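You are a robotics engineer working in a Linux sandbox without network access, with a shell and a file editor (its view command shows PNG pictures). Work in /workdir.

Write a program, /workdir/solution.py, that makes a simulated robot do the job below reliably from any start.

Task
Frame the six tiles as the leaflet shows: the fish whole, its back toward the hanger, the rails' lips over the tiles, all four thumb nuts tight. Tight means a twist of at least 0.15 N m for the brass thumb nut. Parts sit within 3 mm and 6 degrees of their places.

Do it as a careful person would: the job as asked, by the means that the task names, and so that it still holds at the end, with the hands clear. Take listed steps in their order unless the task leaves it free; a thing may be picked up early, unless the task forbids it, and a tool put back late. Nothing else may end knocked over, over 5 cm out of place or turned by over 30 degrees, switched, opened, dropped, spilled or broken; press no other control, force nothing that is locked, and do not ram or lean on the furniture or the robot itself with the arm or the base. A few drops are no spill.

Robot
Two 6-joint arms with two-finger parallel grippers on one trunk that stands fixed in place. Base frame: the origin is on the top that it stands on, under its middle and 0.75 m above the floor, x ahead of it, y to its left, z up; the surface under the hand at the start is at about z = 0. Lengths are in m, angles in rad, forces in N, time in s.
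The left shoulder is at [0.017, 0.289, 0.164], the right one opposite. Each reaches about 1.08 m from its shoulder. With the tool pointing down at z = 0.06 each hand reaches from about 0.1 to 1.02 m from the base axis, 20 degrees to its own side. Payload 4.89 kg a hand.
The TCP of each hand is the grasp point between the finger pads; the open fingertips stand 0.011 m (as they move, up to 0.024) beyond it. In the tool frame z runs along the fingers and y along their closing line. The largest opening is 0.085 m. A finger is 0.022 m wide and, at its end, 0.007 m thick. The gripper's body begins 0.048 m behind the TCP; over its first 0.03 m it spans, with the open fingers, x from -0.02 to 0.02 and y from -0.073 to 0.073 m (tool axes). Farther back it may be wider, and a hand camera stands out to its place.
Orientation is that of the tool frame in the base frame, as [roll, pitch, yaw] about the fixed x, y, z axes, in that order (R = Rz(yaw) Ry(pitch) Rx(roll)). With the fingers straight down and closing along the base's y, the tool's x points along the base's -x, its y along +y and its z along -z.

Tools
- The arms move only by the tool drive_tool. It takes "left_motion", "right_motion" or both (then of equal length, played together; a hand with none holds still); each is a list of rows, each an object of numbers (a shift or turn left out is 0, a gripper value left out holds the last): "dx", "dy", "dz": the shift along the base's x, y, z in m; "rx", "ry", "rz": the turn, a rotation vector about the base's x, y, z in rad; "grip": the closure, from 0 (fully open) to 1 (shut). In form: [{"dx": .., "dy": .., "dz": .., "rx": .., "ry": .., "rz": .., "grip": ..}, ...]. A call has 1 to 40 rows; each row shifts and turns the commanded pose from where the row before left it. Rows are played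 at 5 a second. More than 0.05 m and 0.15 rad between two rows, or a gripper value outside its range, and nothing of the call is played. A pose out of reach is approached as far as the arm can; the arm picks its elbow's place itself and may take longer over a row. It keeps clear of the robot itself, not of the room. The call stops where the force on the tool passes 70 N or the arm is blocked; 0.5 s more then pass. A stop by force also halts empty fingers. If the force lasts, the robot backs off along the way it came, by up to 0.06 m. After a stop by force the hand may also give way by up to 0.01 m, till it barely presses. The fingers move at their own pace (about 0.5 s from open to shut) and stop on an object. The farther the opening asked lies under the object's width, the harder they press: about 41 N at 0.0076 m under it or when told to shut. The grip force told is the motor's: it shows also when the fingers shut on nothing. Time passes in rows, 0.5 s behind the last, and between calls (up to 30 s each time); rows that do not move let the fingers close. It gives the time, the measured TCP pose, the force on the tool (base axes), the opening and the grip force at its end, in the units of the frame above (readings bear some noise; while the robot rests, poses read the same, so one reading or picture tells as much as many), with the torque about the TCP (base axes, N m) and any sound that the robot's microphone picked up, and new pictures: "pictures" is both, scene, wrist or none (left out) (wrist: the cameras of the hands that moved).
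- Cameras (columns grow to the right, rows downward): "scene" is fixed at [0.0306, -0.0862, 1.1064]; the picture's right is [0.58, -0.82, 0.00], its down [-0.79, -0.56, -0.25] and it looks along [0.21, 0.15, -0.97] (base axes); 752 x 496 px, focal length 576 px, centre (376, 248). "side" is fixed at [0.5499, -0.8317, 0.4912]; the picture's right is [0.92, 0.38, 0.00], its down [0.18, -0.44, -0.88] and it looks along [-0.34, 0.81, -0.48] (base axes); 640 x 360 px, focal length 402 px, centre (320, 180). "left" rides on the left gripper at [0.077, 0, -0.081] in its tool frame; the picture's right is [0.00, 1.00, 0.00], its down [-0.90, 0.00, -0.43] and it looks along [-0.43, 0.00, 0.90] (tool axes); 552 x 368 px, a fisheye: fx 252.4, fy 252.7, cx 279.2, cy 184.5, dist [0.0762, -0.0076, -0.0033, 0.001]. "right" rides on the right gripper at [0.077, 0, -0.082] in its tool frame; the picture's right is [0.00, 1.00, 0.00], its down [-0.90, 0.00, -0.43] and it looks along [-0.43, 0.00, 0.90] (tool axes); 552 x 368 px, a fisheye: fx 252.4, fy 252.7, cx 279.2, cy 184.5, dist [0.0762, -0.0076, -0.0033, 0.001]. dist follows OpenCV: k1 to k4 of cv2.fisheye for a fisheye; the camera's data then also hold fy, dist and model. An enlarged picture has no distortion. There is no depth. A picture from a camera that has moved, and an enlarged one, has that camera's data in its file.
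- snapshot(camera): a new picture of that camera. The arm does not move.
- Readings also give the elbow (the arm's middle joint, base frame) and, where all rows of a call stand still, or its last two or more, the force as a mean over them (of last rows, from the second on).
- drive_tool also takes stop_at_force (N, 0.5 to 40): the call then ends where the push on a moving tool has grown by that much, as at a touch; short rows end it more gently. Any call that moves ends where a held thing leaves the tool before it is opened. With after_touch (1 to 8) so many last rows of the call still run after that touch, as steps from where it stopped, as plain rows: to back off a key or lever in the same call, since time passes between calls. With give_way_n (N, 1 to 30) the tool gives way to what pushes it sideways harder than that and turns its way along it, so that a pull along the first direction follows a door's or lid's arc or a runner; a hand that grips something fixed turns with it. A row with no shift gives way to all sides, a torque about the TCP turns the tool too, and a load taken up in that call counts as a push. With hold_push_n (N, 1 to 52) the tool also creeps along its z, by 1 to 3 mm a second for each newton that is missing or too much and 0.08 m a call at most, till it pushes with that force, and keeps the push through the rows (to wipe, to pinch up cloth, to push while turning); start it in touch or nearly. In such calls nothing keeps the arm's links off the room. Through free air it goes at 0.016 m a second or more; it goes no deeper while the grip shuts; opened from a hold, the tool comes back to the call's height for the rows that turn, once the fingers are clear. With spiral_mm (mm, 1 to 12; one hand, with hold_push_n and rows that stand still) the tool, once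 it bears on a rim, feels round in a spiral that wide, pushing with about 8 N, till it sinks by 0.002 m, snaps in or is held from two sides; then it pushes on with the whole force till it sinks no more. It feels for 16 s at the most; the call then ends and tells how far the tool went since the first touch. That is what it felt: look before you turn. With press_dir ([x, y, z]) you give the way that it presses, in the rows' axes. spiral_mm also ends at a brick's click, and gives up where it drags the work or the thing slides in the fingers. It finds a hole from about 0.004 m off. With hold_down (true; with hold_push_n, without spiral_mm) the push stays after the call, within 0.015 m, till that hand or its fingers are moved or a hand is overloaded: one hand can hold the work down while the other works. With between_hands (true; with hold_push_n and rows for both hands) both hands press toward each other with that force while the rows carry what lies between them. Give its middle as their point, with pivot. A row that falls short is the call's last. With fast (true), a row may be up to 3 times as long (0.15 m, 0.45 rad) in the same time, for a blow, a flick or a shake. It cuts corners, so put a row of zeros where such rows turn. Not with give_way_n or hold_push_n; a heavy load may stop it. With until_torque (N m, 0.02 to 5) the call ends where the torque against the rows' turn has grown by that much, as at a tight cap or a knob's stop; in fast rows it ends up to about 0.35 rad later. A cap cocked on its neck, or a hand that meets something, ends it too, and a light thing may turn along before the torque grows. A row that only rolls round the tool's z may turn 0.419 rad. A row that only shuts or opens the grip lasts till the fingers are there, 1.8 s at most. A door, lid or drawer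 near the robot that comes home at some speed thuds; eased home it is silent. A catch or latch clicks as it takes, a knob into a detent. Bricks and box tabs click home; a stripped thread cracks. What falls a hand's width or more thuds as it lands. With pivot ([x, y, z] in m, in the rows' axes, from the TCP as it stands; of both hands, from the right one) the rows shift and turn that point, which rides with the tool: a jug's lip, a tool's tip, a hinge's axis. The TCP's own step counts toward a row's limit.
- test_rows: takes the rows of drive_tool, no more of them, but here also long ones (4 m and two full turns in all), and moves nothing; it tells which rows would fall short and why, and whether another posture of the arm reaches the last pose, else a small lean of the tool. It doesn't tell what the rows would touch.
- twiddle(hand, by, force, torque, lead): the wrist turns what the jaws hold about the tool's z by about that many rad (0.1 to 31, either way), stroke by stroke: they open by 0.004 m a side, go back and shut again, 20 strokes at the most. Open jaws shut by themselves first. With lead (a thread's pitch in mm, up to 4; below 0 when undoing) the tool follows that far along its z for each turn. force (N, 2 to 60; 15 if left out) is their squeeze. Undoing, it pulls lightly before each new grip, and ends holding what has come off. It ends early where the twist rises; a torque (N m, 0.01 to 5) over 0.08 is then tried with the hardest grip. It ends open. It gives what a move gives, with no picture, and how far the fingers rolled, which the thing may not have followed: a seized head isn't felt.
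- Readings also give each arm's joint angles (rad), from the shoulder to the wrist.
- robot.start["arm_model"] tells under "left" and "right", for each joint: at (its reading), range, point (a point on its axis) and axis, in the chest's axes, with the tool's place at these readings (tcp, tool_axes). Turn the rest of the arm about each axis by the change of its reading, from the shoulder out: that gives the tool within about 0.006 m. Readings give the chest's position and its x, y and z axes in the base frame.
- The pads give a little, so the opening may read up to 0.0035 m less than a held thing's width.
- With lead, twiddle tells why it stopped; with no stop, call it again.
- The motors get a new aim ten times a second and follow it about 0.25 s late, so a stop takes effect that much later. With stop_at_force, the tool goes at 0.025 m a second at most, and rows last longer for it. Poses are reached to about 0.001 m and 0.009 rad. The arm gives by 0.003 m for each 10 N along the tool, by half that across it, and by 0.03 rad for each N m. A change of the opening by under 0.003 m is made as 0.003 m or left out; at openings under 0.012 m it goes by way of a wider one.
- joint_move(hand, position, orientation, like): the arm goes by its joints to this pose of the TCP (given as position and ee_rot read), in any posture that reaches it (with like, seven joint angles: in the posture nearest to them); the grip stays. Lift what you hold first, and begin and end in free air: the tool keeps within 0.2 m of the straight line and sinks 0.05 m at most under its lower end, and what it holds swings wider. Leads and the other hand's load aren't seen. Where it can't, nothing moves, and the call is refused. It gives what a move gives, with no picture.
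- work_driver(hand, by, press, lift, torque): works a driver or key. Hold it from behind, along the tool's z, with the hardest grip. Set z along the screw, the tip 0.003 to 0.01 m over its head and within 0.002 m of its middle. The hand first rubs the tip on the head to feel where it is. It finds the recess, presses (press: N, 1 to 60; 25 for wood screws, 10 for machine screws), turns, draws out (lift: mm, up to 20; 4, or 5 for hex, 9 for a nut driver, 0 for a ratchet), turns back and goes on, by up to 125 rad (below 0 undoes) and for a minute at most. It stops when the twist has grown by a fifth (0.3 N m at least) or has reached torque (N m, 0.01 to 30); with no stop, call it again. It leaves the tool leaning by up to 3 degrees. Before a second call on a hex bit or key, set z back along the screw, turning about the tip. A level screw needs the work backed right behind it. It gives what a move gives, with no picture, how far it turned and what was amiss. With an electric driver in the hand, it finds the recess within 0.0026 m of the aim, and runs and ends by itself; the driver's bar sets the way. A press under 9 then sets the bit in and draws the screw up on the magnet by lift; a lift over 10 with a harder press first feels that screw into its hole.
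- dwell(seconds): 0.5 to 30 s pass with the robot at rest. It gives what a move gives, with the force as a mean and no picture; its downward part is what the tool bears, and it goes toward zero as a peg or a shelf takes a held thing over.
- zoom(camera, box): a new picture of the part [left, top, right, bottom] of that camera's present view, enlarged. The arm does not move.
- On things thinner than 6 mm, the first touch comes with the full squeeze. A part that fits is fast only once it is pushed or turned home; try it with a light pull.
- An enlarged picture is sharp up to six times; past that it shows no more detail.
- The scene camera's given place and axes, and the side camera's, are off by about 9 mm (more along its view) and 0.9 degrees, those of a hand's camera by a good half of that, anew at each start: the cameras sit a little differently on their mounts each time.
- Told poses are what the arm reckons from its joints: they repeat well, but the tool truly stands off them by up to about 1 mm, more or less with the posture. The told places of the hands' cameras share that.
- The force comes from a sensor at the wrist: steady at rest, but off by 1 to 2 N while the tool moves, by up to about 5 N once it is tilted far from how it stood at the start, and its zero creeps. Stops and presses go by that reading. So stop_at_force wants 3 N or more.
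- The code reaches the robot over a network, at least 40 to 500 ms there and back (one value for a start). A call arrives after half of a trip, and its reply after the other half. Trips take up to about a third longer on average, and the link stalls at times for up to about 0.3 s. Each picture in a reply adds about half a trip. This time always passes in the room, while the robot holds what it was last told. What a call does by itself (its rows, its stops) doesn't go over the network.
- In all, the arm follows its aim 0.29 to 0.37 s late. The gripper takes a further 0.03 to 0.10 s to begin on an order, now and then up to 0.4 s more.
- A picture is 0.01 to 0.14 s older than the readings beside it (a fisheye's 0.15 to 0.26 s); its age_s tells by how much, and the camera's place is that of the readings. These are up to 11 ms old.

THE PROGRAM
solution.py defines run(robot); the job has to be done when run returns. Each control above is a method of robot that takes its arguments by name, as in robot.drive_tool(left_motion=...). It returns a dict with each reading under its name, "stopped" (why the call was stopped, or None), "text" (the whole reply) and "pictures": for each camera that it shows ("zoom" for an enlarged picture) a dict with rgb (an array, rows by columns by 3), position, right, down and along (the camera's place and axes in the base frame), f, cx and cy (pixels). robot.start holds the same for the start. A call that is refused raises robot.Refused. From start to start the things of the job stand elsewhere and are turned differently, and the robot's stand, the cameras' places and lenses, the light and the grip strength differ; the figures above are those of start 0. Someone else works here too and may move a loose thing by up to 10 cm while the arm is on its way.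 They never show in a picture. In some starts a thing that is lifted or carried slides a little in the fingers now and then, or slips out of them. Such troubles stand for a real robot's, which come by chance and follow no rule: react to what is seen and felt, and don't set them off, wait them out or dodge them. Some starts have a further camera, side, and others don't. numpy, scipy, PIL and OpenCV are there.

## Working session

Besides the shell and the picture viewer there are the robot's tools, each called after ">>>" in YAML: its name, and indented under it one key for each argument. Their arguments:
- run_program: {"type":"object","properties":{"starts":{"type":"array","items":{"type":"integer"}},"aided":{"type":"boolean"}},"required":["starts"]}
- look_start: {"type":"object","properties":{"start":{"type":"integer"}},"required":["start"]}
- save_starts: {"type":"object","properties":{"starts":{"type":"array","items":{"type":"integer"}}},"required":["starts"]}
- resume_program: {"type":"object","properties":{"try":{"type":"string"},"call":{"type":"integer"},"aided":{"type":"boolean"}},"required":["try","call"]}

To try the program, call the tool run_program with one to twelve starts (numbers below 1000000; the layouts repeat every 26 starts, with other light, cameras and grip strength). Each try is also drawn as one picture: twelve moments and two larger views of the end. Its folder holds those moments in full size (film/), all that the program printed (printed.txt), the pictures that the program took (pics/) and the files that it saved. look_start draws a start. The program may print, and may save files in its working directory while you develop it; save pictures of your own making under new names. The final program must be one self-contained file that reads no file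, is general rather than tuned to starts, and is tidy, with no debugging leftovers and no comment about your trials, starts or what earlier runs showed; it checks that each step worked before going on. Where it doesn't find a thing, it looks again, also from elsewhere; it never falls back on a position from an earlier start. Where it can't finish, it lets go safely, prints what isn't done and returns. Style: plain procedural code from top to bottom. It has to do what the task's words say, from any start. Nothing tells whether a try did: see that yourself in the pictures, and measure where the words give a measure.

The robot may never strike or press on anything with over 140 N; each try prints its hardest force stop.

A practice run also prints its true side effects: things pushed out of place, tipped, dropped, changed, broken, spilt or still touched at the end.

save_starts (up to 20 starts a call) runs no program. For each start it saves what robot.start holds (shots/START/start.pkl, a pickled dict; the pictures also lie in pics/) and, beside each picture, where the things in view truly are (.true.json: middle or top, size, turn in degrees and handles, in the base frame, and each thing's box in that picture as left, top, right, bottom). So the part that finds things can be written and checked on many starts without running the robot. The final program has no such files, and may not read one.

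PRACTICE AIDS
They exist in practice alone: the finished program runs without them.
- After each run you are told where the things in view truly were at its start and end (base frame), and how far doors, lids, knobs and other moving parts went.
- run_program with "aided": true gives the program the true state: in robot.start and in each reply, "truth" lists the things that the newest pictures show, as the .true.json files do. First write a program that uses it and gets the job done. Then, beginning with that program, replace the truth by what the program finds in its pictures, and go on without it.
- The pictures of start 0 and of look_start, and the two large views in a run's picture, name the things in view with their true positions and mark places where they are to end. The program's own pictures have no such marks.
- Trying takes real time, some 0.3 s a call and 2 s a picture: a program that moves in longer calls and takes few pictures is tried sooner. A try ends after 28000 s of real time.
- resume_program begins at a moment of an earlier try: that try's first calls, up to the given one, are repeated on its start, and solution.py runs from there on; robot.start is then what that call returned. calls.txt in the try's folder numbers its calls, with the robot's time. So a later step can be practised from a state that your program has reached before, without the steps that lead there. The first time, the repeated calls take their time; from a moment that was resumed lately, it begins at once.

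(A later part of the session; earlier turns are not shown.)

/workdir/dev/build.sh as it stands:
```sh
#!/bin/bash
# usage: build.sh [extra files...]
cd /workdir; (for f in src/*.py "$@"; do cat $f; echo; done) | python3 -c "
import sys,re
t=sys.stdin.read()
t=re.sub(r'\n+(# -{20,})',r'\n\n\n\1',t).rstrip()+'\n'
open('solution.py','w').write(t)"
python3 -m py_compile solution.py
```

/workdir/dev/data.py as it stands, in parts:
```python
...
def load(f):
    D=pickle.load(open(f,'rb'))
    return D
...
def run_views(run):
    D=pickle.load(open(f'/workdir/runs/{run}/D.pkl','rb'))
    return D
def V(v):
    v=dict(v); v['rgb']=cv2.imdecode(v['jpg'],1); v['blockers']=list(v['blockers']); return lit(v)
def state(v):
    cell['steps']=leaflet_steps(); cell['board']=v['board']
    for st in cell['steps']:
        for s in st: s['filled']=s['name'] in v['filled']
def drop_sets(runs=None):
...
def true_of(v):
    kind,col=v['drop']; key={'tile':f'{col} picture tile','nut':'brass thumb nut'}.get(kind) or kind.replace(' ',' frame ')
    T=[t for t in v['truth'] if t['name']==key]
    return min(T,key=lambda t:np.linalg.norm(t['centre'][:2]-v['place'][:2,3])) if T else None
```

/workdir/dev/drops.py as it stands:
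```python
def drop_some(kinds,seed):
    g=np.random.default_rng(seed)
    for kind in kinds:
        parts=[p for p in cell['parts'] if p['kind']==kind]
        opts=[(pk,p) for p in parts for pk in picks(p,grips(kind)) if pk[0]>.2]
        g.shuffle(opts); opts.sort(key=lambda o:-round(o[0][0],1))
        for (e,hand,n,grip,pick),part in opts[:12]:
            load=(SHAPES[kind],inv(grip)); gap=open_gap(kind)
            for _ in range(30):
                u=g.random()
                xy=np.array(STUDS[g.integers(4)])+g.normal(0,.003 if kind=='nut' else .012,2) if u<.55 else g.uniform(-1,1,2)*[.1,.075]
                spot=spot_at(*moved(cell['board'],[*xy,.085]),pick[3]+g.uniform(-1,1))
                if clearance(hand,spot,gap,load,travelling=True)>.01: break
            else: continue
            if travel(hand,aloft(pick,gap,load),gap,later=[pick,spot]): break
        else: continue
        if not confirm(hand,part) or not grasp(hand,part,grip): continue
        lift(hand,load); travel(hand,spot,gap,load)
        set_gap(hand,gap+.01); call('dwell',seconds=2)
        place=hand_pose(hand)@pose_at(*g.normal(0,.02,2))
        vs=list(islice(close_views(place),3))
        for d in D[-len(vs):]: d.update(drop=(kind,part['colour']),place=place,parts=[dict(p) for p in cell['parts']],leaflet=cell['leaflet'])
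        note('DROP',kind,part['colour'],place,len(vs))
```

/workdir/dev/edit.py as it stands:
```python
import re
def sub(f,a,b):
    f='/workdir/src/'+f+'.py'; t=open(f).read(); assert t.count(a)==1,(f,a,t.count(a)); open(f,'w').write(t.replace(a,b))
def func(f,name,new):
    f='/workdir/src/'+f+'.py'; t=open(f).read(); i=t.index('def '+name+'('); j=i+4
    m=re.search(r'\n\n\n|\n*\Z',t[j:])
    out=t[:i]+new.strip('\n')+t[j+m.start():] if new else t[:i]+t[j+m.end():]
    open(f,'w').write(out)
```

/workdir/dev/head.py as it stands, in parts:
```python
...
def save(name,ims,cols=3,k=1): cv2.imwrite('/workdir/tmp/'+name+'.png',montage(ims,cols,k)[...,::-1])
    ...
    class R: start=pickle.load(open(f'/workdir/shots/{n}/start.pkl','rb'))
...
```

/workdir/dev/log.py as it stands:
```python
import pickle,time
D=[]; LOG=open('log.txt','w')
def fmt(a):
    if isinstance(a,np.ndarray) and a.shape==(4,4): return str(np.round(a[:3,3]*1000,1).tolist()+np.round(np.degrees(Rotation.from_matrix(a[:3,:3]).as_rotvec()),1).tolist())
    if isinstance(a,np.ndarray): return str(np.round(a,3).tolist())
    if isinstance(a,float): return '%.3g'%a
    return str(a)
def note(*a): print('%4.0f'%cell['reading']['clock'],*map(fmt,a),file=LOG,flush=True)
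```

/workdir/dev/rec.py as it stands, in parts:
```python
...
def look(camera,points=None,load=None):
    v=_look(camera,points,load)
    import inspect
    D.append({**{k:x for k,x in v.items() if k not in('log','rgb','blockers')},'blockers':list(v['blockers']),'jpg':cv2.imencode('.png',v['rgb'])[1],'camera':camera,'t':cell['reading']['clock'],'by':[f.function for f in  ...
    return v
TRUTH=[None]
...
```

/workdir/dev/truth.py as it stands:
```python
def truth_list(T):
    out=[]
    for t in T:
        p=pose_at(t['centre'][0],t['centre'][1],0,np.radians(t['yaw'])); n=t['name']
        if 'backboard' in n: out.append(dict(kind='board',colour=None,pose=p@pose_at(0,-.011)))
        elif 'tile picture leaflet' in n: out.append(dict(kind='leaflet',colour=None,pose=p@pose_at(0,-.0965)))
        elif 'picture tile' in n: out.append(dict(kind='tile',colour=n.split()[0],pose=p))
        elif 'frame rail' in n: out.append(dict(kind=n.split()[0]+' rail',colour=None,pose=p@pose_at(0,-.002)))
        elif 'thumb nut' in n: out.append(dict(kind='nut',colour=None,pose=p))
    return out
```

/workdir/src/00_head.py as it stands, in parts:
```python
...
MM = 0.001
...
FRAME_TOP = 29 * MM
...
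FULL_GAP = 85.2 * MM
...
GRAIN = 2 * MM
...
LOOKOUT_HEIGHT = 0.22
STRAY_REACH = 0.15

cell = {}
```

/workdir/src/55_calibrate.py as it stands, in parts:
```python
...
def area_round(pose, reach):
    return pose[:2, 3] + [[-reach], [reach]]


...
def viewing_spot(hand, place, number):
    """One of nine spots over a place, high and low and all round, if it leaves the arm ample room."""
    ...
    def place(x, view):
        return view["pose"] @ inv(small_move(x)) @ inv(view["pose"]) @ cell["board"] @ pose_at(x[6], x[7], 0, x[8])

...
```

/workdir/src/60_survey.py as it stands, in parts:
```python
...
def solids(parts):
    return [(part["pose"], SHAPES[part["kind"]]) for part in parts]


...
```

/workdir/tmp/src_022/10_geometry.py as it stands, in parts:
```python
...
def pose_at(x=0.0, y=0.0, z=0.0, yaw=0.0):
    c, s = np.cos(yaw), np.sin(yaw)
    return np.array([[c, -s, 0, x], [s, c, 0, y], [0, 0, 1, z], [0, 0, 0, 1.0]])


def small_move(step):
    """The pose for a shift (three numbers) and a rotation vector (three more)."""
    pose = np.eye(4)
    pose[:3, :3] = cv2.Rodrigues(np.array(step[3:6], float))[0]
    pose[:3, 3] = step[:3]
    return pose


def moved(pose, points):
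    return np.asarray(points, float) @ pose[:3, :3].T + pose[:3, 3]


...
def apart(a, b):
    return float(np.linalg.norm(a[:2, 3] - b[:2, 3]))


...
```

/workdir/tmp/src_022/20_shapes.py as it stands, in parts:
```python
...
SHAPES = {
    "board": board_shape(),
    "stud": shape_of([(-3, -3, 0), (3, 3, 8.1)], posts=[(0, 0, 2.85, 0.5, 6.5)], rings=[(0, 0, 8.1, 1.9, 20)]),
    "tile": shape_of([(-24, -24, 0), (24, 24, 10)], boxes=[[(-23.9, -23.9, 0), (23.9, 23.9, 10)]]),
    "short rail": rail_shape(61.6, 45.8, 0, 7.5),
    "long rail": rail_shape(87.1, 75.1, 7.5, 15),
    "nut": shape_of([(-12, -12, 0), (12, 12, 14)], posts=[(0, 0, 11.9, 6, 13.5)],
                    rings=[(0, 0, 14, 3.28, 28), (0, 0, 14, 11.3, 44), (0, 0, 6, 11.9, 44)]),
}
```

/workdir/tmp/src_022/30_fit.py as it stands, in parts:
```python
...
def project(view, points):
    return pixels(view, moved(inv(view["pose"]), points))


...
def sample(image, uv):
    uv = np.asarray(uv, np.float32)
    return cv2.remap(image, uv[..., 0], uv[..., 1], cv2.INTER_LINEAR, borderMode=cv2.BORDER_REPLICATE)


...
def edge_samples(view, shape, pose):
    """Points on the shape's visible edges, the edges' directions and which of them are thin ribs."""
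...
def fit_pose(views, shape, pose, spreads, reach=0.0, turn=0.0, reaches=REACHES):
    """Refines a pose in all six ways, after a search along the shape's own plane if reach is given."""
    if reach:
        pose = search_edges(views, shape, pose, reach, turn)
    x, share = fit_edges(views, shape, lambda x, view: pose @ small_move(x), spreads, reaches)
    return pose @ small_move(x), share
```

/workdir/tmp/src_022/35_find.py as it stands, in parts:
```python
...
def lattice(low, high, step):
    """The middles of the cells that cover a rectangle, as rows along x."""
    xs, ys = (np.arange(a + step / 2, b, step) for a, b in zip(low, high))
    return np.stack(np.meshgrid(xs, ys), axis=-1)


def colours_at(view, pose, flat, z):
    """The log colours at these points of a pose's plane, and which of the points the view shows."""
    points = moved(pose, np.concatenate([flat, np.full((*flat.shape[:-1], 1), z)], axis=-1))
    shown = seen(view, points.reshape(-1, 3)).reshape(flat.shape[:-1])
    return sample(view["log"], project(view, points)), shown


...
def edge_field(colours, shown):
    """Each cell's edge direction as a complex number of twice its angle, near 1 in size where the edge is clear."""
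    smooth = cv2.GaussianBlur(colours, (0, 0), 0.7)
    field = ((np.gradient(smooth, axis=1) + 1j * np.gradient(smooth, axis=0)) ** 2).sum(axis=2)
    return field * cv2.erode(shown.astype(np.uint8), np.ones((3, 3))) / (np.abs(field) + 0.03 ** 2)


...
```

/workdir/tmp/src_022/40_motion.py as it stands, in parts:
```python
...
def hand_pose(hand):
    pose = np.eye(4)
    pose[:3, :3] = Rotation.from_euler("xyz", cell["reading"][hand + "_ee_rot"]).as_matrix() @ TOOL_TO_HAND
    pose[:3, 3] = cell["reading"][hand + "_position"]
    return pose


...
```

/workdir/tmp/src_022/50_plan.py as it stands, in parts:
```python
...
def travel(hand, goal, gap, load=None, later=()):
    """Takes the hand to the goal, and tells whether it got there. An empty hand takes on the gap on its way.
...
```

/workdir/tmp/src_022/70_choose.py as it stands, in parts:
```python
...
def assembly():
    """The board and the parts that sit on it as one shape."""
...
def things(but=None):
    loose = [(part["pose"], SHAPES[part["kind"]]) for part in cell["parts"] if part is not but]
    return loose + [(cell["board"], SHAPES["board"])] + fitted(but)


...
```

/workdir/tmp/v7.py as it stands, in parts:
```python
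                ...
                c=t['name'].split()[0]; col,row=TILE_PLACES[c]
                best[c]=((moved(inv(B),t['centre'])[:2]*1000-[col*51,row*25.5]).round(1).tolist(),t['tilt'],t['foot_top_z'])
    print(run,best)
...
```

View /workdir/tmp/a.png

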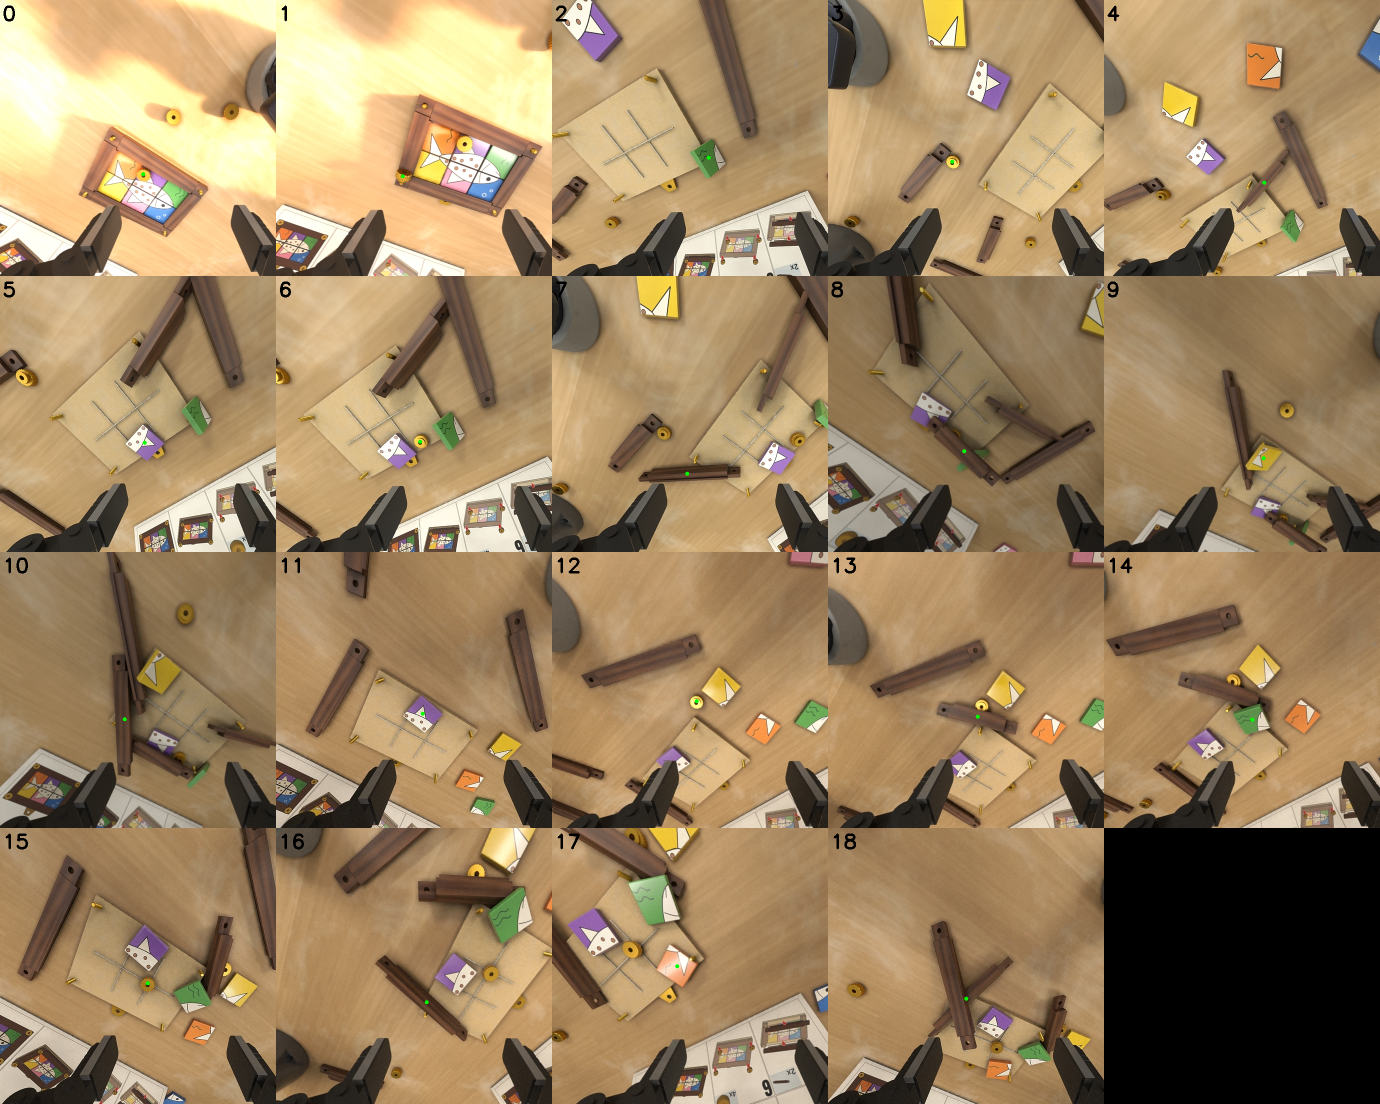

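```bash
cd /workdir; cat > tmp/n1.py <<'E'
exec(open('/workdir/dev/data.py').read())
S=drop_sets(); ims=[]
for i in (1,3,6,12,0):
    run,vs=S[i]; t=true_of(vs[-1])
    for v in vs:
        v=V(v); u=np.round(project(v,np.array(t['centre']))).astype(int); r=int(v['f'][0]*.024/np.linalg.norm(t['centre']-v['pose'][:3,3]))
        im=cv2.resize(v['rgb'][u[1]-r:u[1]+r,u[0]-r:u[0]+r],(200,200),interpolation=cv2.INTER_CUBIC); ims.append(im)
D=run_views('022_start5')
import PIL.Image
print(glob.glob('/workdir/runs/022_start5/film/*')[:3])
save('a',ims,6)
E
OMP_NUM_THREADS=1 python3 tmp/n1.py
```

```text
['/workdir/runs/022_start5/film/01_47s.png', '/workdir/runs/022_start5/film/10_1125s.png', '/workdir/runs/022_start5/film/07_628s.png']
```

View /workdir/tmp/a.png

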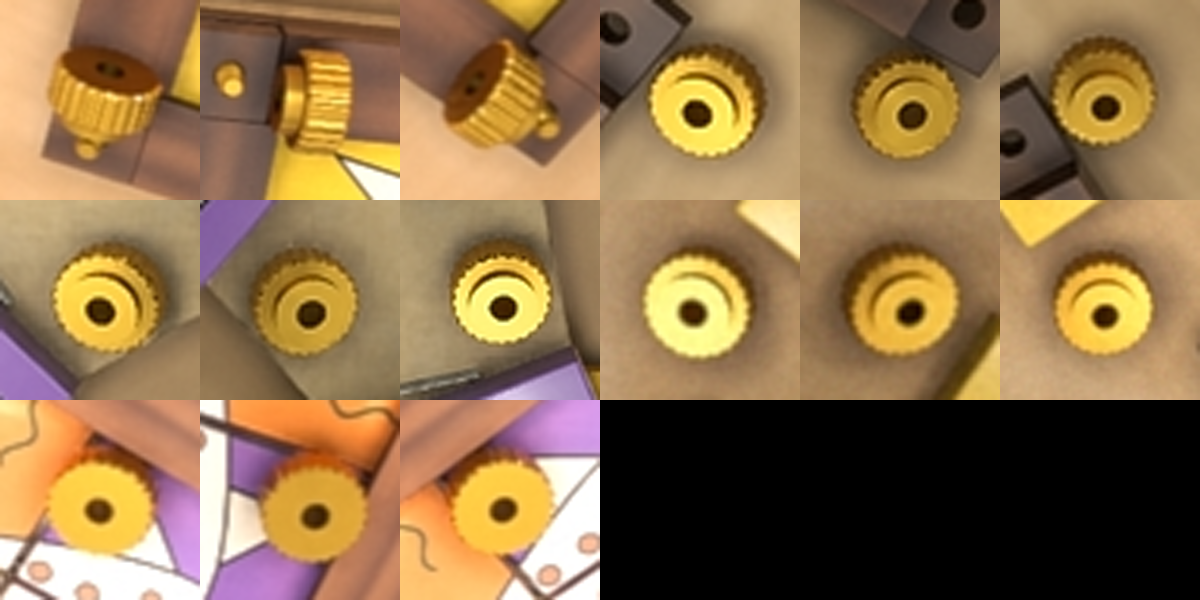

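```bash
cd /workdir; cat > src/37_stray.py <<'E'

# ---------------------------------------------------------------- finding a part that lies anyhow

@cache
def hull(kind):
    """Points on a part's main edges, from its middle; the edges' directions; the normals of the faces that meet there."""
    low, high = SHAPES[kind]["outline"]
    half, axes, samples = (high - low) / 2, np.eye(3), []
    for _, _, z, radius, count in SHAPES[kind]["rings"] if kind == "nut" else ():
        face = np.sign(z - half[2]) * axes[2]
        for angle in np.linspace(0, 2 * np.pi, count // 3, endpoint=False):
            out, along, _ = pose_at(yaw=angle)[:3, :3].T
            samples.append([radius * out + (z - half[2]) * axes[2], along, face, out if radius > 5 * MM else face])
    for axis, a, b in product(range(3), (-1, 1), (-1, 1)) if kind != "nut" else ():
        faces = [a * axes[axis - 1], b * axes[axis - 2]]
        count = int(np.ceil(12 * half[axis] / half.sum()))
        for share in (2 * np.arange(count) + 1) / count - 1:
            samples.append([half * (sum(faces) + share * axes[axis]), axes[axis], *faces])
    return np.array(samples, np.float32).transpose(1, 0, 2)


def unexplained(view, area, known):
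    """A view's eye and its edge field over an area of the bench, without the edges of the known things."""
    flat = lattice(*area, GRAIN)
    colours, shown = colours_at(dict(view, log=cv2.GaussianBlur(view["log"], (0, 0), 0.7)), np.eye(4), flat, 0.0)
    field, eye = edge_field(colours, shown), view["pose"][:3, 3]
    explained = np.zeros(shown.shape, np.uint8)
    for pose, shape in known:
        rays = moved(pose, edge_samples(dict(view, blockers=known), shape, pose)[0]) - eye
        for x, y in np.rint((eye[:2] - rays[:, :2] * eye[2] / rays[:, 2:] - flat[0, 0]) / GRAIN).astype(int):
            cv2.circle(explained, (x, y), 1, 1, -1)
    return eye, flat[0, 0], field * (1 - explained)


def agreement(fields, kind, turns, middles):
    """How well the edge fields agree with a part at each of many poses, given as rotation matrices and middles."""
    points, directions, *faces = hull(kind)
    turns, middles = turns.astype(np.float32), middles.astype(np.float32)
    x, y, z = (turns @ points.T + middles[..., None]).transpose(1, 0, 2)
    dx, dy, dz = (turns @ directions.T).transpose(1, 0, 2)
    total = weight = 0.0
    for eye, corner, field in fields:
        eye, corner = eye.astype(np.float32), corner.astype(np.float32)
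        local = np.einsum("nij,ni->nj", turns, eye - middles)
        facing = np.any([local @ face.T > (face * points).sum(axis=1) for face in faces], axis=0)
        slant_x, slant_y = (x - eye[0]) / (z - eye[2]), (y - eye[1]) / (z - eye[2])
        cells = np.dstack([eye[0] - corner[0] - slant_x * eye[2], eye[1] - corner[1] - slant_y * eye[2]]) / GRAIN
        found = sample(field, cells)
        u, v = dx - slant_x * dz, dy - slant_y * dz
        length = np.hypot(u, v) + 1e-6
        total += (facing * (found[..., 0] * (v * v - u * u) - found[..., 1] * 2 * u * v) / length).sum(axis=1)
        weight += (facing * length).sum(axis=1)
    return total / weight


def likely_poses(fields, kind, place, count):
    """The poses round a place that agree best with the edge fields: many are drawn by lot, and the best refined."""
    def blurred(cells):
        return [(eye, corner, cv2.GaussianBlur(np.dstack([field.real, field.imag]).astype(np.float32), (0, 0), cells))
                for eye, corner, field in fields]

    def best_of(soft, turns, middles):
        lowest = middles[..., 2] - np.abs(turns[..., 2, :]) @ half * (0.7 if kind == "nut" else 1)
        scores = agreement(soft, kind, turns.reshape(-1, 3, 3), middles.reshape(-1, 3)).reshape(lowest.shape)
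        scores -= 20 * np.maximum(-lowest - 4 * MM, 0)
        best = np.arange(len(scores)), scores.argmax(axis=1)
        return turns[best], middles[best], scores[best]

    generator, (low, high) = np.random.default_rng(0), SHAPES[kind]["outline"]
    half, soft, seeds = (high - low) / 2, blurred(1.5), []
    for spread in (0.1, 0.3, 1.0) * 6:
        tilts = generator.normal(0, spread * np.minimum(0.03 / half[1::-1], 2), (18000, 2))
        turns = Rotation.from_euler("xyz", np.c_[tilts, generator.uniform(0, 2 * np.pi, 18000)]).as_matrix()
        middles = np.c_[place[:2, 3] + generator.normal(0, STRAY_REACH / 3, (18000, 2)),
                        np.abs(turns[:, 2]) @ half + generator.uniform(-3 * MM, FRAME_TOP, 18000)]
        seeds.append(best_of(soft, turns.reshape(30, -1, 3, 3), middles.reshape(30, -1, 3)))
    turns, middles, scores = (np.concatenate(column) for column in zip(*seeds))
    for step in np.geomspace(5 * MM, MM, 14):
        shifts, tilts = generator.normal(0, step, (2, len(turns), 30, 3)) * np.linspace(0, 1, 30)[:, None]
        tilts /= np.linalg.norm(half * (1 - np.eye(3)), axis=1)
        nudges = Rotation.from_rotvec(tilts.reshape(-1, 3)).as_matrix().reshape(-1, 30, 3, 3)
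        turns, middles, scores = best_of(blurred(0.4 + step / (4 * MM)), turns[:, None] @ nudges, middles[:, None] + shifts)
    poses = []
    for _ in range(count):
        best = scores.argmax()
        pose = small_move([*middles[best], *Rotation.from_matrix(turns[best]).as_rotvec()])
        poses.append((scores[best], pose @ pose_at(*-(low + high) / 2)))
        scores[(np.linalg.norm(middles - middles[best], axis=1) < 6 * MM) & (np.abs(turns[:, :, 2] @ pose[:3, 2]) > 0.9)] = -1
    return poses
E
python3 - <<'E'
exec(open('/workdir/dev/edit.py').read())
sub('20_shapes','''posts=[(0, 0, 11.9, 6, 13.5)],
                    rings=[(0, 0, 14, 3.28, 28), (0, 0, 14, 11.3, 44), (0, 0, 6, 11.9, 44)]),''','''posts=[(0, 0, 11.9, 5.5, 13.5), (0, 0, 8.8, 0.5, 5.5)],
                    rings=[(0, 0, 14, 3.28, 28), (0, 0, 14, 11.3, 44), (0, 0, 5, 11.7, 44), (0, 0, 0, 8.8, 36),
                           (0, 0, 0, 3.28, 28)]),''')
sub('00_head','STRAY_REACH = 0.15','STRAY_REACH = 0.13')
E
cat > tmp/s1.py <<'E'
exec(open('/workdir/dev/data.py').read())
S=drop_sets(); ims=[]; out={}
for i,(run,vs) in enumerate(S):
    if i==18: continue
    t=true_of(vs[-1]); state(vs[0]); cell['parts']=vs[0]['parts']; kind,col=vs[0]['drop']; views=[V(v) for v in vs]; place=vs[0]['place']
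    known=[(cell['board'],assembly())]+solids(cell['parts'])
    t0=time.time()
    F=[unexplained(v,area_round(place,.22),known) for v in views]
    P=likely_poses(F,kind,place,6); out[i]=P
    mid=SHAPES[kind]['outline'].mean(0)
    print(i,kind,t['tilt'],'%.1fs'%(time.time()-t0),[(round(float(s),2),int(np.linalg.norm(moved(p,mid)-t['centre'])*1000),int(np.degrees(np.arccos(p[2,2])))) for s,p in P],flush=True)
pickle.dump(out,open('/workdir/tmp/cands.pkl','wb'))
E
OMP_NUM_THREADS=1 python3 tmp/s1.py
```

```text
0 nut 0 4.3s [(0.7, 71, 87), (0.68, 110, 119), (0.68, 74, 89), (0.67, 68, 88), (0.66, 123, 61), (0.65, 132, 63)]
1 nut 90 4.2s [(0.7, 47, 75), (0.68, 50, 75), (0.67, 44, 75), (0.65, 51, 84), (0.63, 40, 94), (0.62, 46, 83)]
2 tile 62 4.1s [(0.7, 2, 61), (0.58, 12, 61), (0.52, 5, 79), (0.51, 163, 54), (0.49, 14, 145), (0.49, 5, 30)]
3 nut 180 4.2s [(0.75, 40, 90), (0.74, 35, 91), (0.73, 43, 88), (0.73, 48, 90), (0.71, 40, 91), (0.71, 45, 90)]
4 short rail 73 3.9s [(0.62, 89, 1), (0.61, 8, 67), (0.6, 86, 0), (0.58, 86, 1), (0.57, 84, 1), (0.57, 11, 86)]
5 tile 3 4.0s [(0.73, 0, 5), (0.69, 7, 18), (0.6, 6, 16), (0.58, 104, 60), (0.54, 5, 28), (0.53, 10, 146)]
6 nut 180 4.1s [(0.83, 138, 106), (0.82, 151, 60), (0.82, 157, 61), (0.82, 148, 60), (0.81, 153, 60), (0.8, 145, 60)]
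7 long rail 96 3.9s [(0.75, 9, 89), (0.74, 5, 88), (0.71, 6, 63), (0.7, 7, 36), (0.7, 11, 21), (0.7, 4, 22)]
8 short rail 14 3.8s [(0.64, 12, 34), (0.62, 18, 33), (0.6, 23, 34), (0.6, 24, 33), (0.59, 30, 32), (0.59, 3, 15)]
9 tile 41 4.0s [(0.6, 1, 40), (0.56, 122, 5), (0.55, 125, 18), (0.54, 7, 40), (0.5, 6, 134), (0.49, 13, 32)]
10 long rail 22 3.8s [(0.68, 112, 32), (0.68, 2, 19), (0.66, 112, 114), (0.63, 7, 85), (0.63, 3, 104), (0.62, 6, 15)]
11 tile 4 4.3s [(0.66, 1, 2), (0.62, 7, 18), (0.59, 7, 16), (0.57, 10, 30), (0.53, 11, 173), (0.53, 13, 150)]
12 nut 180 4.6s [(0.77, 2, 16), (0.75, 1, 14), (0.72, 69, 80), (0.69, 79, 77), (0.69, 78, 99), (0.68, 77, 77)]
13 short rail 31 4.2s [(0.65, 6, 13), (0.61, 98, 97), (0.61, 106, 8), (0.6, 104, 82), (0.6, 2, 20), (0.59, 94, 98)]
14 tile 16 4.3s [(0.69, 107, 6), (0.68, 0, 163), (0.62, 106, 13), (0.59, 7, 6), (0.58, 100, 4), (0.57, 13, 13)]
15 nut 0 4.5s [(0.8, 72, 98), (0.79, 54, 105), (0.78, 63, 105), (0.78, 58, 105), (0.78, 53, 105), (0.76, 71, 99)]
16 long rail 69 4.1s [(0.77, 13, 75), (0.76, 2, 62), (0.71, 7, 18), (0.69, 8, 61), (0.69, 10, 61), (0.68, 9, 75)]
17 tile 0 4.4s [(0.65, 1, 2), (0.61, 88, 26), (0.59, 8, 16), (0.54, 7, 18), (0.49, 144, 110), (0.49, 167, 69)]
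```

```bash
cd /workdir; python3 - <<'E'
exec(open('/workdir/dev/edit.py').read())
func('37_stray','hull','''
def hull(kind):
    """Points on a part's main edges, from its middle; the edges' directions; the normals of the faces that meet there."""
    low, high = SHAPES[kind]["outline"]
    half, axes, samples = (high - low) / 2, np.eye(3), []
    for angle in np.arange(12) * np.pi / 6 if kind == "nut" else ():
        out, along, up = pose_at(yaw=angle)[:3, :3].T
        samples.append([half[0] * out + 2.5 * MM * up, up, out + along / 2, out - along / 2])
        for _, _, z, radius, _ in SHAPES[kind]["rings"]:
            face = np.sign(z - half[2]) * up
            if radius > 5 * MM or round(angle / np.pi * 6) % 2:
                samples.append([radius * out + (z - half[2]) * up, along, face, out if radius > 5 * MM else face])
    for axis, a, b in product(range(3), (-1, 1), (-1, 1)) if kind != "nut" else ():
        faces = [a * axes[axis - 1], b * axes[axis - 2]]
        count = int(np.ceil(12 * half[axis] / half.sum()))
        for share in (2 * np.arange(count) + 1) / count - 1:
            samples.append([half * (sum(faces) + share * axes[axis]), axes[axis], *faces])
    return np.array(samples, np.float32).transpose(1, 0, 2)
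''')
func('37_stray','unexplained','''
def evidence(view, area, kind, known):
    """A view's eye, and from an area's corner on: its edge field, less the known things' edges, and the kind's tint."""
    flat = lattice(*area, GRAIN)
    colours, shown = colours_at(dict(view, log=cv2.GaussianBlur(view["log"], (0, 0), 0.7)), np.eye(4), flat, 0.0)
    eye, explained = view["pose"][:3, 3], np.zeros(shown.shape, np.uint8)
    for pose, shape in known:
        rays = moved(pose, edge_samples(dict(view, blockers=known), shape, pose)[0]) - eye
        for x, y in np.rint((eye[:2] - rays[:, :2] * eye[2] / rays[:, 2:] - flat[0, 0]) / GRAIN).astype(int):
            cv2.circle(explained, (x, y), 1, 1, -1)
    field = edge_field(colours, shown) * (1 - explained)
    tint = np.clip((colours - np.median(colours[shown], axis=0)) @ TINTS[kind], 0, 1)
    return eye, flat[0, 0], np.dstack([field.real, field.imag, np.where(shown, tint, 0.5)]).astype(np.float32)
''')
func('37_stray','agreement','''
def agreement(fields, kind, turns, middles):
    """How well the evidence agrees with a part at each of many poses, given as rotation matrices and middles."""
    points, directions, *faces = hull(kind)
    turns, middles = turns.astype(np.float32), middles.astype(np.float32)
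    x, y, z = (turns @ points.T + middles[..., None]).transpose(1, 0, 2)
    dx, dy, dz = (turns @ directions.T).transpose(1, 0, 2)
    met = full = tint = 0.0
    for eye, corner, field in fields:
        eye, corner = eye.astype(np.float32), corner.astype(np.float32)
        local = np.einsum("nij,ni->nj", turns, eye - middles)
        facing = np.any([local @ face.T > (face * points).sum(axis=1) for face in faces], axis=0)
        slant_x, slant_y = (x - eye[0]) / (z - eye[2]), (y - eye[1]) / (z - eye[2])
        cells = np.dstack([eye[0] - corner[0] - slant_x * eye[2], eye[1] - corner[1] - slant_y * eye[2]]) / GRAIN
        found = sample(field, cells)
        way = (dx - slant_x * dz + 1j * (dy - slant_y * dz)) ** 2
        size = np.abs(way) + 1e-6
        match = -(found[..., 0] * way.real + found[..., 1] * way.imag) / size
        met += (facing * match * size).sum(axis=1) - ALPHA * np.abs((facing * match * way).sum(axis=1))
        full += (facing * size).sum(axis=1) - ALPHA * np.abs((facing * way).sum(axis=1))
        tint += sample(field[..., 2], 0.6 * cells[:, ::3] + 0.4 * cells.mean(axis=1, keepdims=True)).mean(axis=1)
    return met / full + BETA * tint / len(fields)
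''')
sub('37_stray','''        return [(eye, corner, cv2.GaussianBlur(np.dstack([field.real, field.imag]).astype(np.float32), (0, 0), cells))
                for eye, corner, field in fields]''','''        return [(eye, corner, cv2.GaussianBlur(field, (0, 0), cells)) for eye, corner, field in fields]''')
sub('00_head','KIT = {','TINTS = {"tile": (0, 0, 0), "long rail": (-1, -2, 0), "short rail": (-1, -2, 0), "nut": (0, 4, -4)}\nALPHA, BETA = 0.7, 0.4\nKIT = {')
E
sed -i 's/unexplained(v,area_round(place,.22),known)/evidence(v,area_round(place,.22),kind,known)/' tmp/s1.py
OMP_NUM_THREADS=1 python3 tmp/s1.py
```

```text
0 nut 0 7.6s [(0.94, 1, 23), (0.93, 7, 30), (0.93, 6, 100), (0.89, 7, 102), (0.89, 2, 170), (0.89, 5, 105)]
1 nut 90 7.3s [(0.8, 55, 84), (0.79, 2, 81), (0.76, 1, 66), (0.74, 3, 30), (0.73, 60, 86), (0.73, 85, 95)]
2 tile 62 7.0s [(0.7, 2, 61), (0.62, 7, 130), (0.56, 7, 83), (0.56, 5, 46), (0.55, 16, 120), (0.52, 15, 57)]
3 nut 180 7.2s [(0.91, 3, 24), (0.89, 4, 25), (0.88, 3, 169), (0.87, 6, 100), (0.86, 7, 112), (0.83, 8, 29)]
4 short rail 73 6.4s [(0.88, 8, 112), (0.88, 6, 93), (0.87, 6, 99), (0.87, 87, 1), (0.86, 5, 94), (0.86, 89, 59)]
5 tile 3 7.0s [(0.76, 1, 172), (0.73, 7, 21), (0.64, 2, 35), (0.64, 7, 18), (0.6, 4, 32), (0.58, 104, 61)]
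6 nut 180 7.2s [(1.11, 2, 11), (1.02, 4, 94), (1.02, 1, 27), (1.0, 6, 94), (0.98, 5, 30), (0.96, 5, 85)]
7 long rail 96 6.8s [(1.16, 7, 77), (1.13, 13, 65), (1.12, 5, 65), (1.07, 6, 70), (1.05, 4, 35), (1.04, 11, 53)]
8 short rail 14 6.6s [(1.04, 8, 149), (0.99, 4, 16), (0.98, 4, 112), (0.98, 14, 33), (0.97, 14, 101), (0.97, 23, 80)]
9 tile 41 7.1s [(0.6, 123, 12), (0.56, 2, 42), (0.53, 10, 42), (0.52, 126, 21), (0.43, 7, 46), (0.41, 24, 18)]
10 long rail 22 6.7s [(1.1, 2, 18), (1.07, 7, 94), (1.06, 109, 78), (1.03, 111, 106), (1.01, 3, 67), (0.98, 108, 64)]
11 tile 4 7.1s [(0.71, 0, 4), (0.64, 6, 20), (0.64, 6, 13), (0.6, 4, 46), (0.6, 4, 143), (0.59, 8, 30)]
12 nut 180 7.3s [(1.14, 1, 175), (1.06, 3, 26), (1.0, 7, 40), (1.0, 4, 97), (0.99, 0, 74), (0.99, 4, 96)]
13 short rail 31 6.5s [(1.07, 5, 17), (1.04, 6, 42), (1.01, 2, 25), (0.98, 6, 89), (0.96, 4, 64), (0.94, 4, 157)]
14 tile 16 6.9s [(0.72, 107, 3), (0.69, 1, 15), (0.64, 7, 14), (0.64, 111, 28), (0.56, 100, 4), (0.55, 10, 18)]
15 nut 0 7.4s [(0.97, 1, 6), (0.95, 3, 26), (0.92, 5, 105), (0.92, 4, 37), (0.91, 3, 93), (0.91, 2, 37)]
16 long rail 69 6.2s [(1.12, 3, 61), (1.11, 13, 73), (1.08, 6, 88), (1.07, 7, 62), (1.03, 2, 42), (1.0, 6, 45)]
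17 tile 0 7.0s [(0.7, 85, 15), (0.65, 1, 2), (0.62, 88, 31), (0.62, 7, 16), (0.56, 13, 9), (0.56, 188, 131)]
```

```bash
cd /workdir; cat > tmp/s2.py <<'E'
exec(open('/workdir/dev/data.py').read())
S=drop_sets(); ims=[]; C=pickle.load(open('/workdir/tmp/cands.pkl','rb'))
def quality(views,shape,pose):
    met=[];ways=[]
    for view in views:
        p,d,r=edge_samples(view,shape,pose)
        if len(p)<8: continue
        a=project(view,moved(pose,p)); w=(project(view,moved(pose,p+1e-4*d))-a)@[1,1j]
        f=view.setdefault('field',edge_field(view['log'],np.ones(view['log'].shape[:2],bool)))
        f=sample(np.dstack([f.real,f.imag]).astype(np.float32),a[None])[0]@[1,1j]
        met.append(-(f*np.conj(w*w)).real/abs(w)**2); ways.append(abs(w)/abs(w).max())
    met=np.concatenate(met); ways=np.concatenate(ways)
    return (met*ways).sum()/ways.sum()
for i,P in C.items():
    run,vs=S[i]
    t=true_of(vs[-1]); state(vs[0]); cell['parts']=vs[0]['parts']; kind,col=vs[0]['drop']; views=[V(v) for v in vs]; place=vs[0]['place']
    if kind=='tile': continue
    shape=SHAPES[kind]; mid=shape['outline'].mean(0); R=[]; t0=time.time()
    for s,p in P:
        for v in ([(0,0,0),(np.pi,0,0)]+([] if kind=='nut' else [(0,np.pi,0),(0,0,np.pi)])):
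            q=p@small_move([*mid,*v])@pose_at(*-mid)
            sz=np.abs(shape['outline']).max()
            q,sh=fit_pose(views,shape,q,[.004]*3+[.3,.004/sz,.004/sz if kind!='nut' else 1e-4],reaches=(2.5,1.5,1,.6))
            R.append((quality(views,shape,q),sh,s,q))
    R.sort(key=lambda r:-r[0])
    print(i,kind,t['tilt'],'%.1fs'%(time.time()-t0),[(round(float(q),2),round(sh,2),int(np.linalg.norm(moved(p,mid)-t['centre'])*1000),int(np.degrees(np.arccos(p[2,2])))) for q,sh,s,p in R[:5]],flush=True)
E
OMP_NUM_THREADS=1 python3 tmp/s2.py
```

```text
0 nut 0 1.2s [(0.8, 0.7, 1, 5), (0.72, 0.48, 1, 17), (0.61, 0.45, 4, 176), (0.58, 0.34, 2, 154), (0.52, 0.3, 7, 147)]
1 nut 90 1.0s [(0.58, 0.66, 2, 77), (0.4, 0.54, 2, 103), (0.4, 0.4, 54, 95), (0.38, 0.44, 4, 18), (0.33, 0.22, 60, 95)]
3 nut 180 1.2s [(0.85, 0.75, 3, 18), (0.82, 0.73, 2, 172), (0.8, 0.73, 1, 174), (0.78, 0.59, 3, 160), (0.77, 0.58, 2, 17)]
4 short rail 73 2.5s [(0.59, 0.34, 4, 81), (0.55, 0.46, 4, 83), (0.5, 0.35, 6, 71), (0.5, 0.3, 86, 172), (0.49, 0.22, 7, 111)]
6 nut 180 1.2s [(0.83, 0.62, 0, 17), (0.83, 0.54, 0, 18), (0.81, 0.67, 1, 175), (0.72, 0.62, 1, 151), (0.68, 0.59, 5, 151)]
7 long rail 96 2.6s [(0.74, 0.52, 5, 78), (0.73, 0.42, 6, 78), (0.7, 0.53, 5, 102), (0.69, 0.52, 3, 139), (0.66, 0.41, 10, 132)]
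8 short rail 14 2.5s [(0.53, 0.38, 8, 148), (0.53, 0.26, 13, 146), (0.52, 0.47, 8, 143), (0.52, 0.33, 12, 144), (0.49, 0.55, 5, 164)]
10 long rail 22 3.0s [(0.82, 0.69, 0, 21), (0.69, 0.52, 111, 101), (0.64, 0.52, 109, 78), (0.64, 0.51, 109, 78), (0.63, 0.41, 110, 63)]
12 nut 180 1.2s [(0.89, 0.53, 2, 18), (0.86, 0.58, 2, 23), (0.83, 0.58, 2, 168), (0.76, 0.56, 3, 159), (0.65, 0.49, 8, 157)]
13 short rail 31 2.4s [(0.61, 0.6, 2, 24), (0.57, 0.56, 5, 164), (0.57, 0.55, 3, 20), (0.53, 0.5, 1, 154), (0.52, 0.54, 5, 40)]
15 nut 0 1.0s [(0.86, 0.87, 1, 3), (0.86, 0.87, 1, 1), (0.74, 0.53, 1, 20), (0.73, 0.54, 2, 21), (0.69, 0.57, 1, 167)]
16 long rail 69 2.6s [(0.84, 0.82, 0, 70), (0.68, 0.51, 2, 118), (0.64, 0.48, 13, 107), (0.63, 0.45, 1, 109), (0.57, 0.5, 6, 65)]
```

```bash
cd /workdir; python3 - <<'E'
exec(open('/workdir/dev/edit.py').read())
func('60_survey','close_views','''
def close_views(place, reach, numbers):
    """Views of what lies within reach of a place, from these viewing spots; by the nearer hand if it can."""
    rim = moved(pose_at(*place[:3, 3]), [(reach * np.cos(turn), reach * np.sin(turn), 0) for turn in np.arange(8) * np.pi / 4])
    for hand, number in product(sorted(cell["hands"], key=lambda hand: apart(hand_pose(hand), place)), numbers):
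        spot = viewing_spot(hand, place, number)
        if spot is not None and travel(hand, spot, FULL_GAP):
            yield look(hand, rim)
''')
t=open('/workdir/dev/drops.py').read()
t=t.replace("vs=list(islice(close_views(place),3))","vs=list(islice(close_views(place,STRAY_REACH,(4,6,2,0,8)),3))")
t=t.replace("        note('DROP'","""        key={'tile':f"{part['colour']} picture tile",'nut':'brass thumb nut'}.get(kind) or kind.replace(' ',' frame ')
        tr=min([t for t in TRUTH[0] if t['name']==key],key=lambda t:np.linalg.norm(t['centre'][:2]-place[:2,3]))
        ws=list(islice(close_views(pose_at(*tr['centre']),np.linalg.norm(SHAPES[kind]['outline'][1,:2])+.012,(3,5,7,1,4,2,6)),3))
        for d in D[-len(ws):]: d.update(drop=(kind,part['colour']),place=place,fine=1)
        note('DROP'""")
open('/workdir/dev/drops.py','w').write(t)
E
cat > tmp/x.py <<'E'
def assemble():
    drop_some(['nut','short rail','nut','long rail','nut','nut','short rail','long rail'],int(cell['board'][0,3]*1e4))
E
dev/build.sh dev/truth.py dev/log.py dev/rec.py dev/drops.py tmp/x.py
```

```text
(no output)
```

>>> run_program:
  starts: [12,14]
  aided: true

```text
start 12: the program ran to its end; ended at 523 s after 289 calls; force stops 0; side effects: none; picture: runs/026_start12/film.png
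truly, at the start (base frame, m): picture backboard middle [0.275, -0.056, 0.019], turned -91.0 degrees; blue picture tile middle [0.208, 0.326, 0.005], turned 159.0 degrees; pink picture tile middle [0.12, 0.019, 0.005], turned -43.0 degrees; yellow picture tile middle [0.404, 0.007, 0.005], turned 96.0 degrees; green picture tile middle [0.053, 0.245, 0.005], turned -20.0 degrees; purple picture tile middle [0.244, 0.136, 0.005], turned 5.0 degrees; orange picture tile middle [0.302, 0.351, 0.005], turned -125.0 degrees; short frame rail middle [0.318, -0.401, 0.008], turned 90.0 degrees; long frame rail middle [0.367, 0.184, 0.008], turned 129.0 degrees; short frame rail middle [0.403, -0.194, 0.008], turned 87.0 degrees; long frame rail middle [0.456, -0.334, 0.008], turned -167.0 degrees; brass thumb nut middle [0.207, -0.24, 0.007], turned -73.0 degrees; brass thumb nut middle [0.077, -0.071, 0.007], turned 118.0 degrees; brass thumb nut middle [0.146, -0.047, 0.007], turned -132.0 degrees; brass thumb nut middle [0.17, -0.323, 0.007], turned -48.0 degrees; tile picture leaflet middle [0.569, -0.03, 0.133], turned -90.0 degrees
truly, at the end (base frame, m): picture backboard middle [0.275, -0.056, 0.019], turned -91.0 degrees; blue picture tile middle [0.208, 0.326, 0.005], turned 159.0 degrees; pink picture tile middle [0.12, 0.019, 0.005], turned -43.0 degrees; yellow picture tile middle [0.404, 0.007, 0.005], turned 96.0 degrees; green picture tile middle [0.053, 0.245, 0.005], turned -20.0 degrees; purple picture tile middle [0.244, 0.136, 0.005], turned 5.0 degrees; orange picture tile middle [0.302, 0.351, 0.005], turned -125.0 degrees; short frame rail middle [0.33, -0.098, 0.022], turned 57.0 degrees; long frame rail middle [0.185, -0.029, 0.037], turned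 161.0 degrees; short frame rail middle [0.183, 0.029, 0.011], turned 87.0 degrees; long frame rail middle [0.173, -0.111, 0.025], turned -136.0 degrees; brass thumb nut middle [0.361, 0.061, 0.007], turned -47.0 degrees; brass thumb nut middle [0.077, -0.071, 0.007], turned 118.0 degrees; brass thumb nut middle [0.233, 0.081, 0.007], turned 46.0 degrees; brass thumb nut middle [0.208, 0.015, 0.021], turned -64.0 degrees; small turntable leaflet middle [0.378, 0.86, 0.133], turned -90.0 degrees
Not done: pink tile, blue tile, yellow tile, purple tile, green tile, orange tile, short rail at the tail, short rail at the head, long rail at the back, long rail at the belly, thumb nut 1, thumb nut 2, thumb nut 3, thumb nut 4

start 14: the program ran to its end; ended at 410 s after 200 calls; force stops 0; side effects: none; picture: runs/026_start14/film.png
truly, at the start (base frame, m): picture backboard middle [0.309, -0.028, 0.019], turned -91.0 degrees; blue picture tile middle [0.073, 0.174, 0.005], turned 156.0 degrees; pink picture tile middle [0.456, -0.091, 0.005], turned 15.0 degrees; yellow picture tile middle [0.195, 0.289, 0.005], turned 129.0 degrees; green picture tile middle [0.176, 0.151, 0.005], turned 139.0 degrees; purple picture tile middle [0.346, 0.161, 0.005], turned -58.0 degrees; orange picture tile middle [0.163, 0.048, 0.005], turned 19.0 degrees; short frame rail middle [0.202, -0.18, 0.008], turned -1.0 degrees; long frame rail middle [0.446, 0.183, 0.008], turned 89.0 degrees; short frame rail middle [0.226, -0.286, 0.008], turned -172.0 degrees; long frame rail middle [0.449, -0.259, 0.008], turned -115.0 degrees; brass thumb nut middle [0.152, -0.029, 0.007], turned 21.0 degrees; brass thumb nut middle [0.29, -0.403, 0.007], turned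 76.0 degrees; brass thumb nut middle [0.216, -0.472, 0.007], turned 39.0 degrees; brass thumb nut middle [0.086, -0.051, 0.007], turned 138.0 degrees; tile picture leaflet middle [0.62, -0.034, 0.133], turned -89.0 degrees
truly, at the end (base frame, m): picture backboard middle [0.309, -0.028, 0.019], turned -91.0 degrees; blue picture tile middle [0.073, 0.174, 0.005], turned 156.0 degrees; pink picture tile middle [0.456, -0.091, 0.005], turned 15.0 degrees; yellow picture tile middle [0.195, 0.289, 0.005], turned 129.0 degrees; green picture tile middle [0.176, 0.151, 0.005], turned 139.0 degrees; purple picture tile middle [0.346, 0.161, 0.005], turned -58.0 degrees; orange picture tile middle [0.163, 0.048, 0.005], turned 19.0 degrees; short frame rail middle [0.202, -0.18, 0.008], turned -1.0 degrees; long frame rail middle [0.374, -0.124, 0.022], turned 52.0 degrees; short frame rail middle [0.35, -0.152, 0.008], turned -179.0 degrees; long frame rail middle [0.247, -0.094, 0.025], turned -75.0 degrees; brass thumb nut middle [0.341, 0.009, 0.021], turned -41.0 degrees; brass thumb nut middle [0.29, -0.403, 0.007], turned 76.0 degrees; brass thumb nut middle [0.216, -0.472, 0.007], turned 39.0 degrees; brass thumb nut middle [0.086, -0.051, 0.007], turned 138.0 degrees; steel spindle middle [0.233, 0.639, 0.041], turned 90.0 degrees
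Not done: pink tile, blue tile, yellow tile, purple tile, green tile, orange tile, short rail at the tail, short rail at the head, long rail at the back, long rail at the belly, thumb nut 1, thumb nut 2, thumb nut 3, thumb nut 4
```

```bash
cd /workdir; cat > tmp/n1.py <<'E'
exec(open('/workdir/dev/data.py').read())
S=drop_sets(['026']); ims=[]
for i,(run,vs) in enumerate(S):
    t=true_of(vs[-1]); print(i,run,vs[0]['drop'],len(vs),t and (t['centre'],t['yaw'],t['tilt'],t['foot_top_z']))
    for v in vs[3:]:
        im=V(v)['rgb'].copy(); cv2.putText(im,str(i),(5,40),0,1.3,(0,0,0),3)
        ims.append(cv2.resize(im,(200,200),interpolation=cv2.INTER_AREA))
save('a',ims,6)
E
OMP_NUM_THREADS=1 python3 tmp/n1.py
```

```text
0 026_start12 ('nut', None) 6 ([0.361, 0.061, 0.007], -47.0, 180, [0.0, 0.014])
1 026_start12 ('short rail', None) 6 ([0.33, -0.098, 0.022], 57.0, 0, [0.014, 0.029])
2 026_start12 ('nut', None) 6 ([0.233, 0.081, 0.007], 46.0, 180, [0.0, 0.014])
3 026_start12 ('long rail', None) 6 ([0.173, -0.111, 0.025], -136.0, 96, [0.0, 0.049])
4 026_start12 ('nut', None) 6 ([0.233, 0.081, 0.007], 46.0, 180, [0.0, 0.014])
5 026_start12 ('short rail', None) 6 ([0.183, 0.029, 0.011], 87.0, 69, [-0.004, 0.026])
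6 026_start12 ('long rail', None) 6 ([0.185, -0.029, 0.037], 161.0, 15, [0.004, 0.07])
7 026_start14 ('nut', None) 6 ([0.341, 0.009, 0.021], -41.0, 0, [0.014, 0.028])
8 026_start14 ('short rail', None) 6 ([0.35, -0.152, 0.008], -179.0, 180, [0.0, 0.015])
9 026_start14 ('long rail', None) 6 ([0.248, -0.094, 0.025], -75.0, 69, [0.01, 0.04])
10 026_start14 ('long rail', None) 6 ([0.374, -0.124, 0.022], 52.0, 3, [0.009, 0.035])
```

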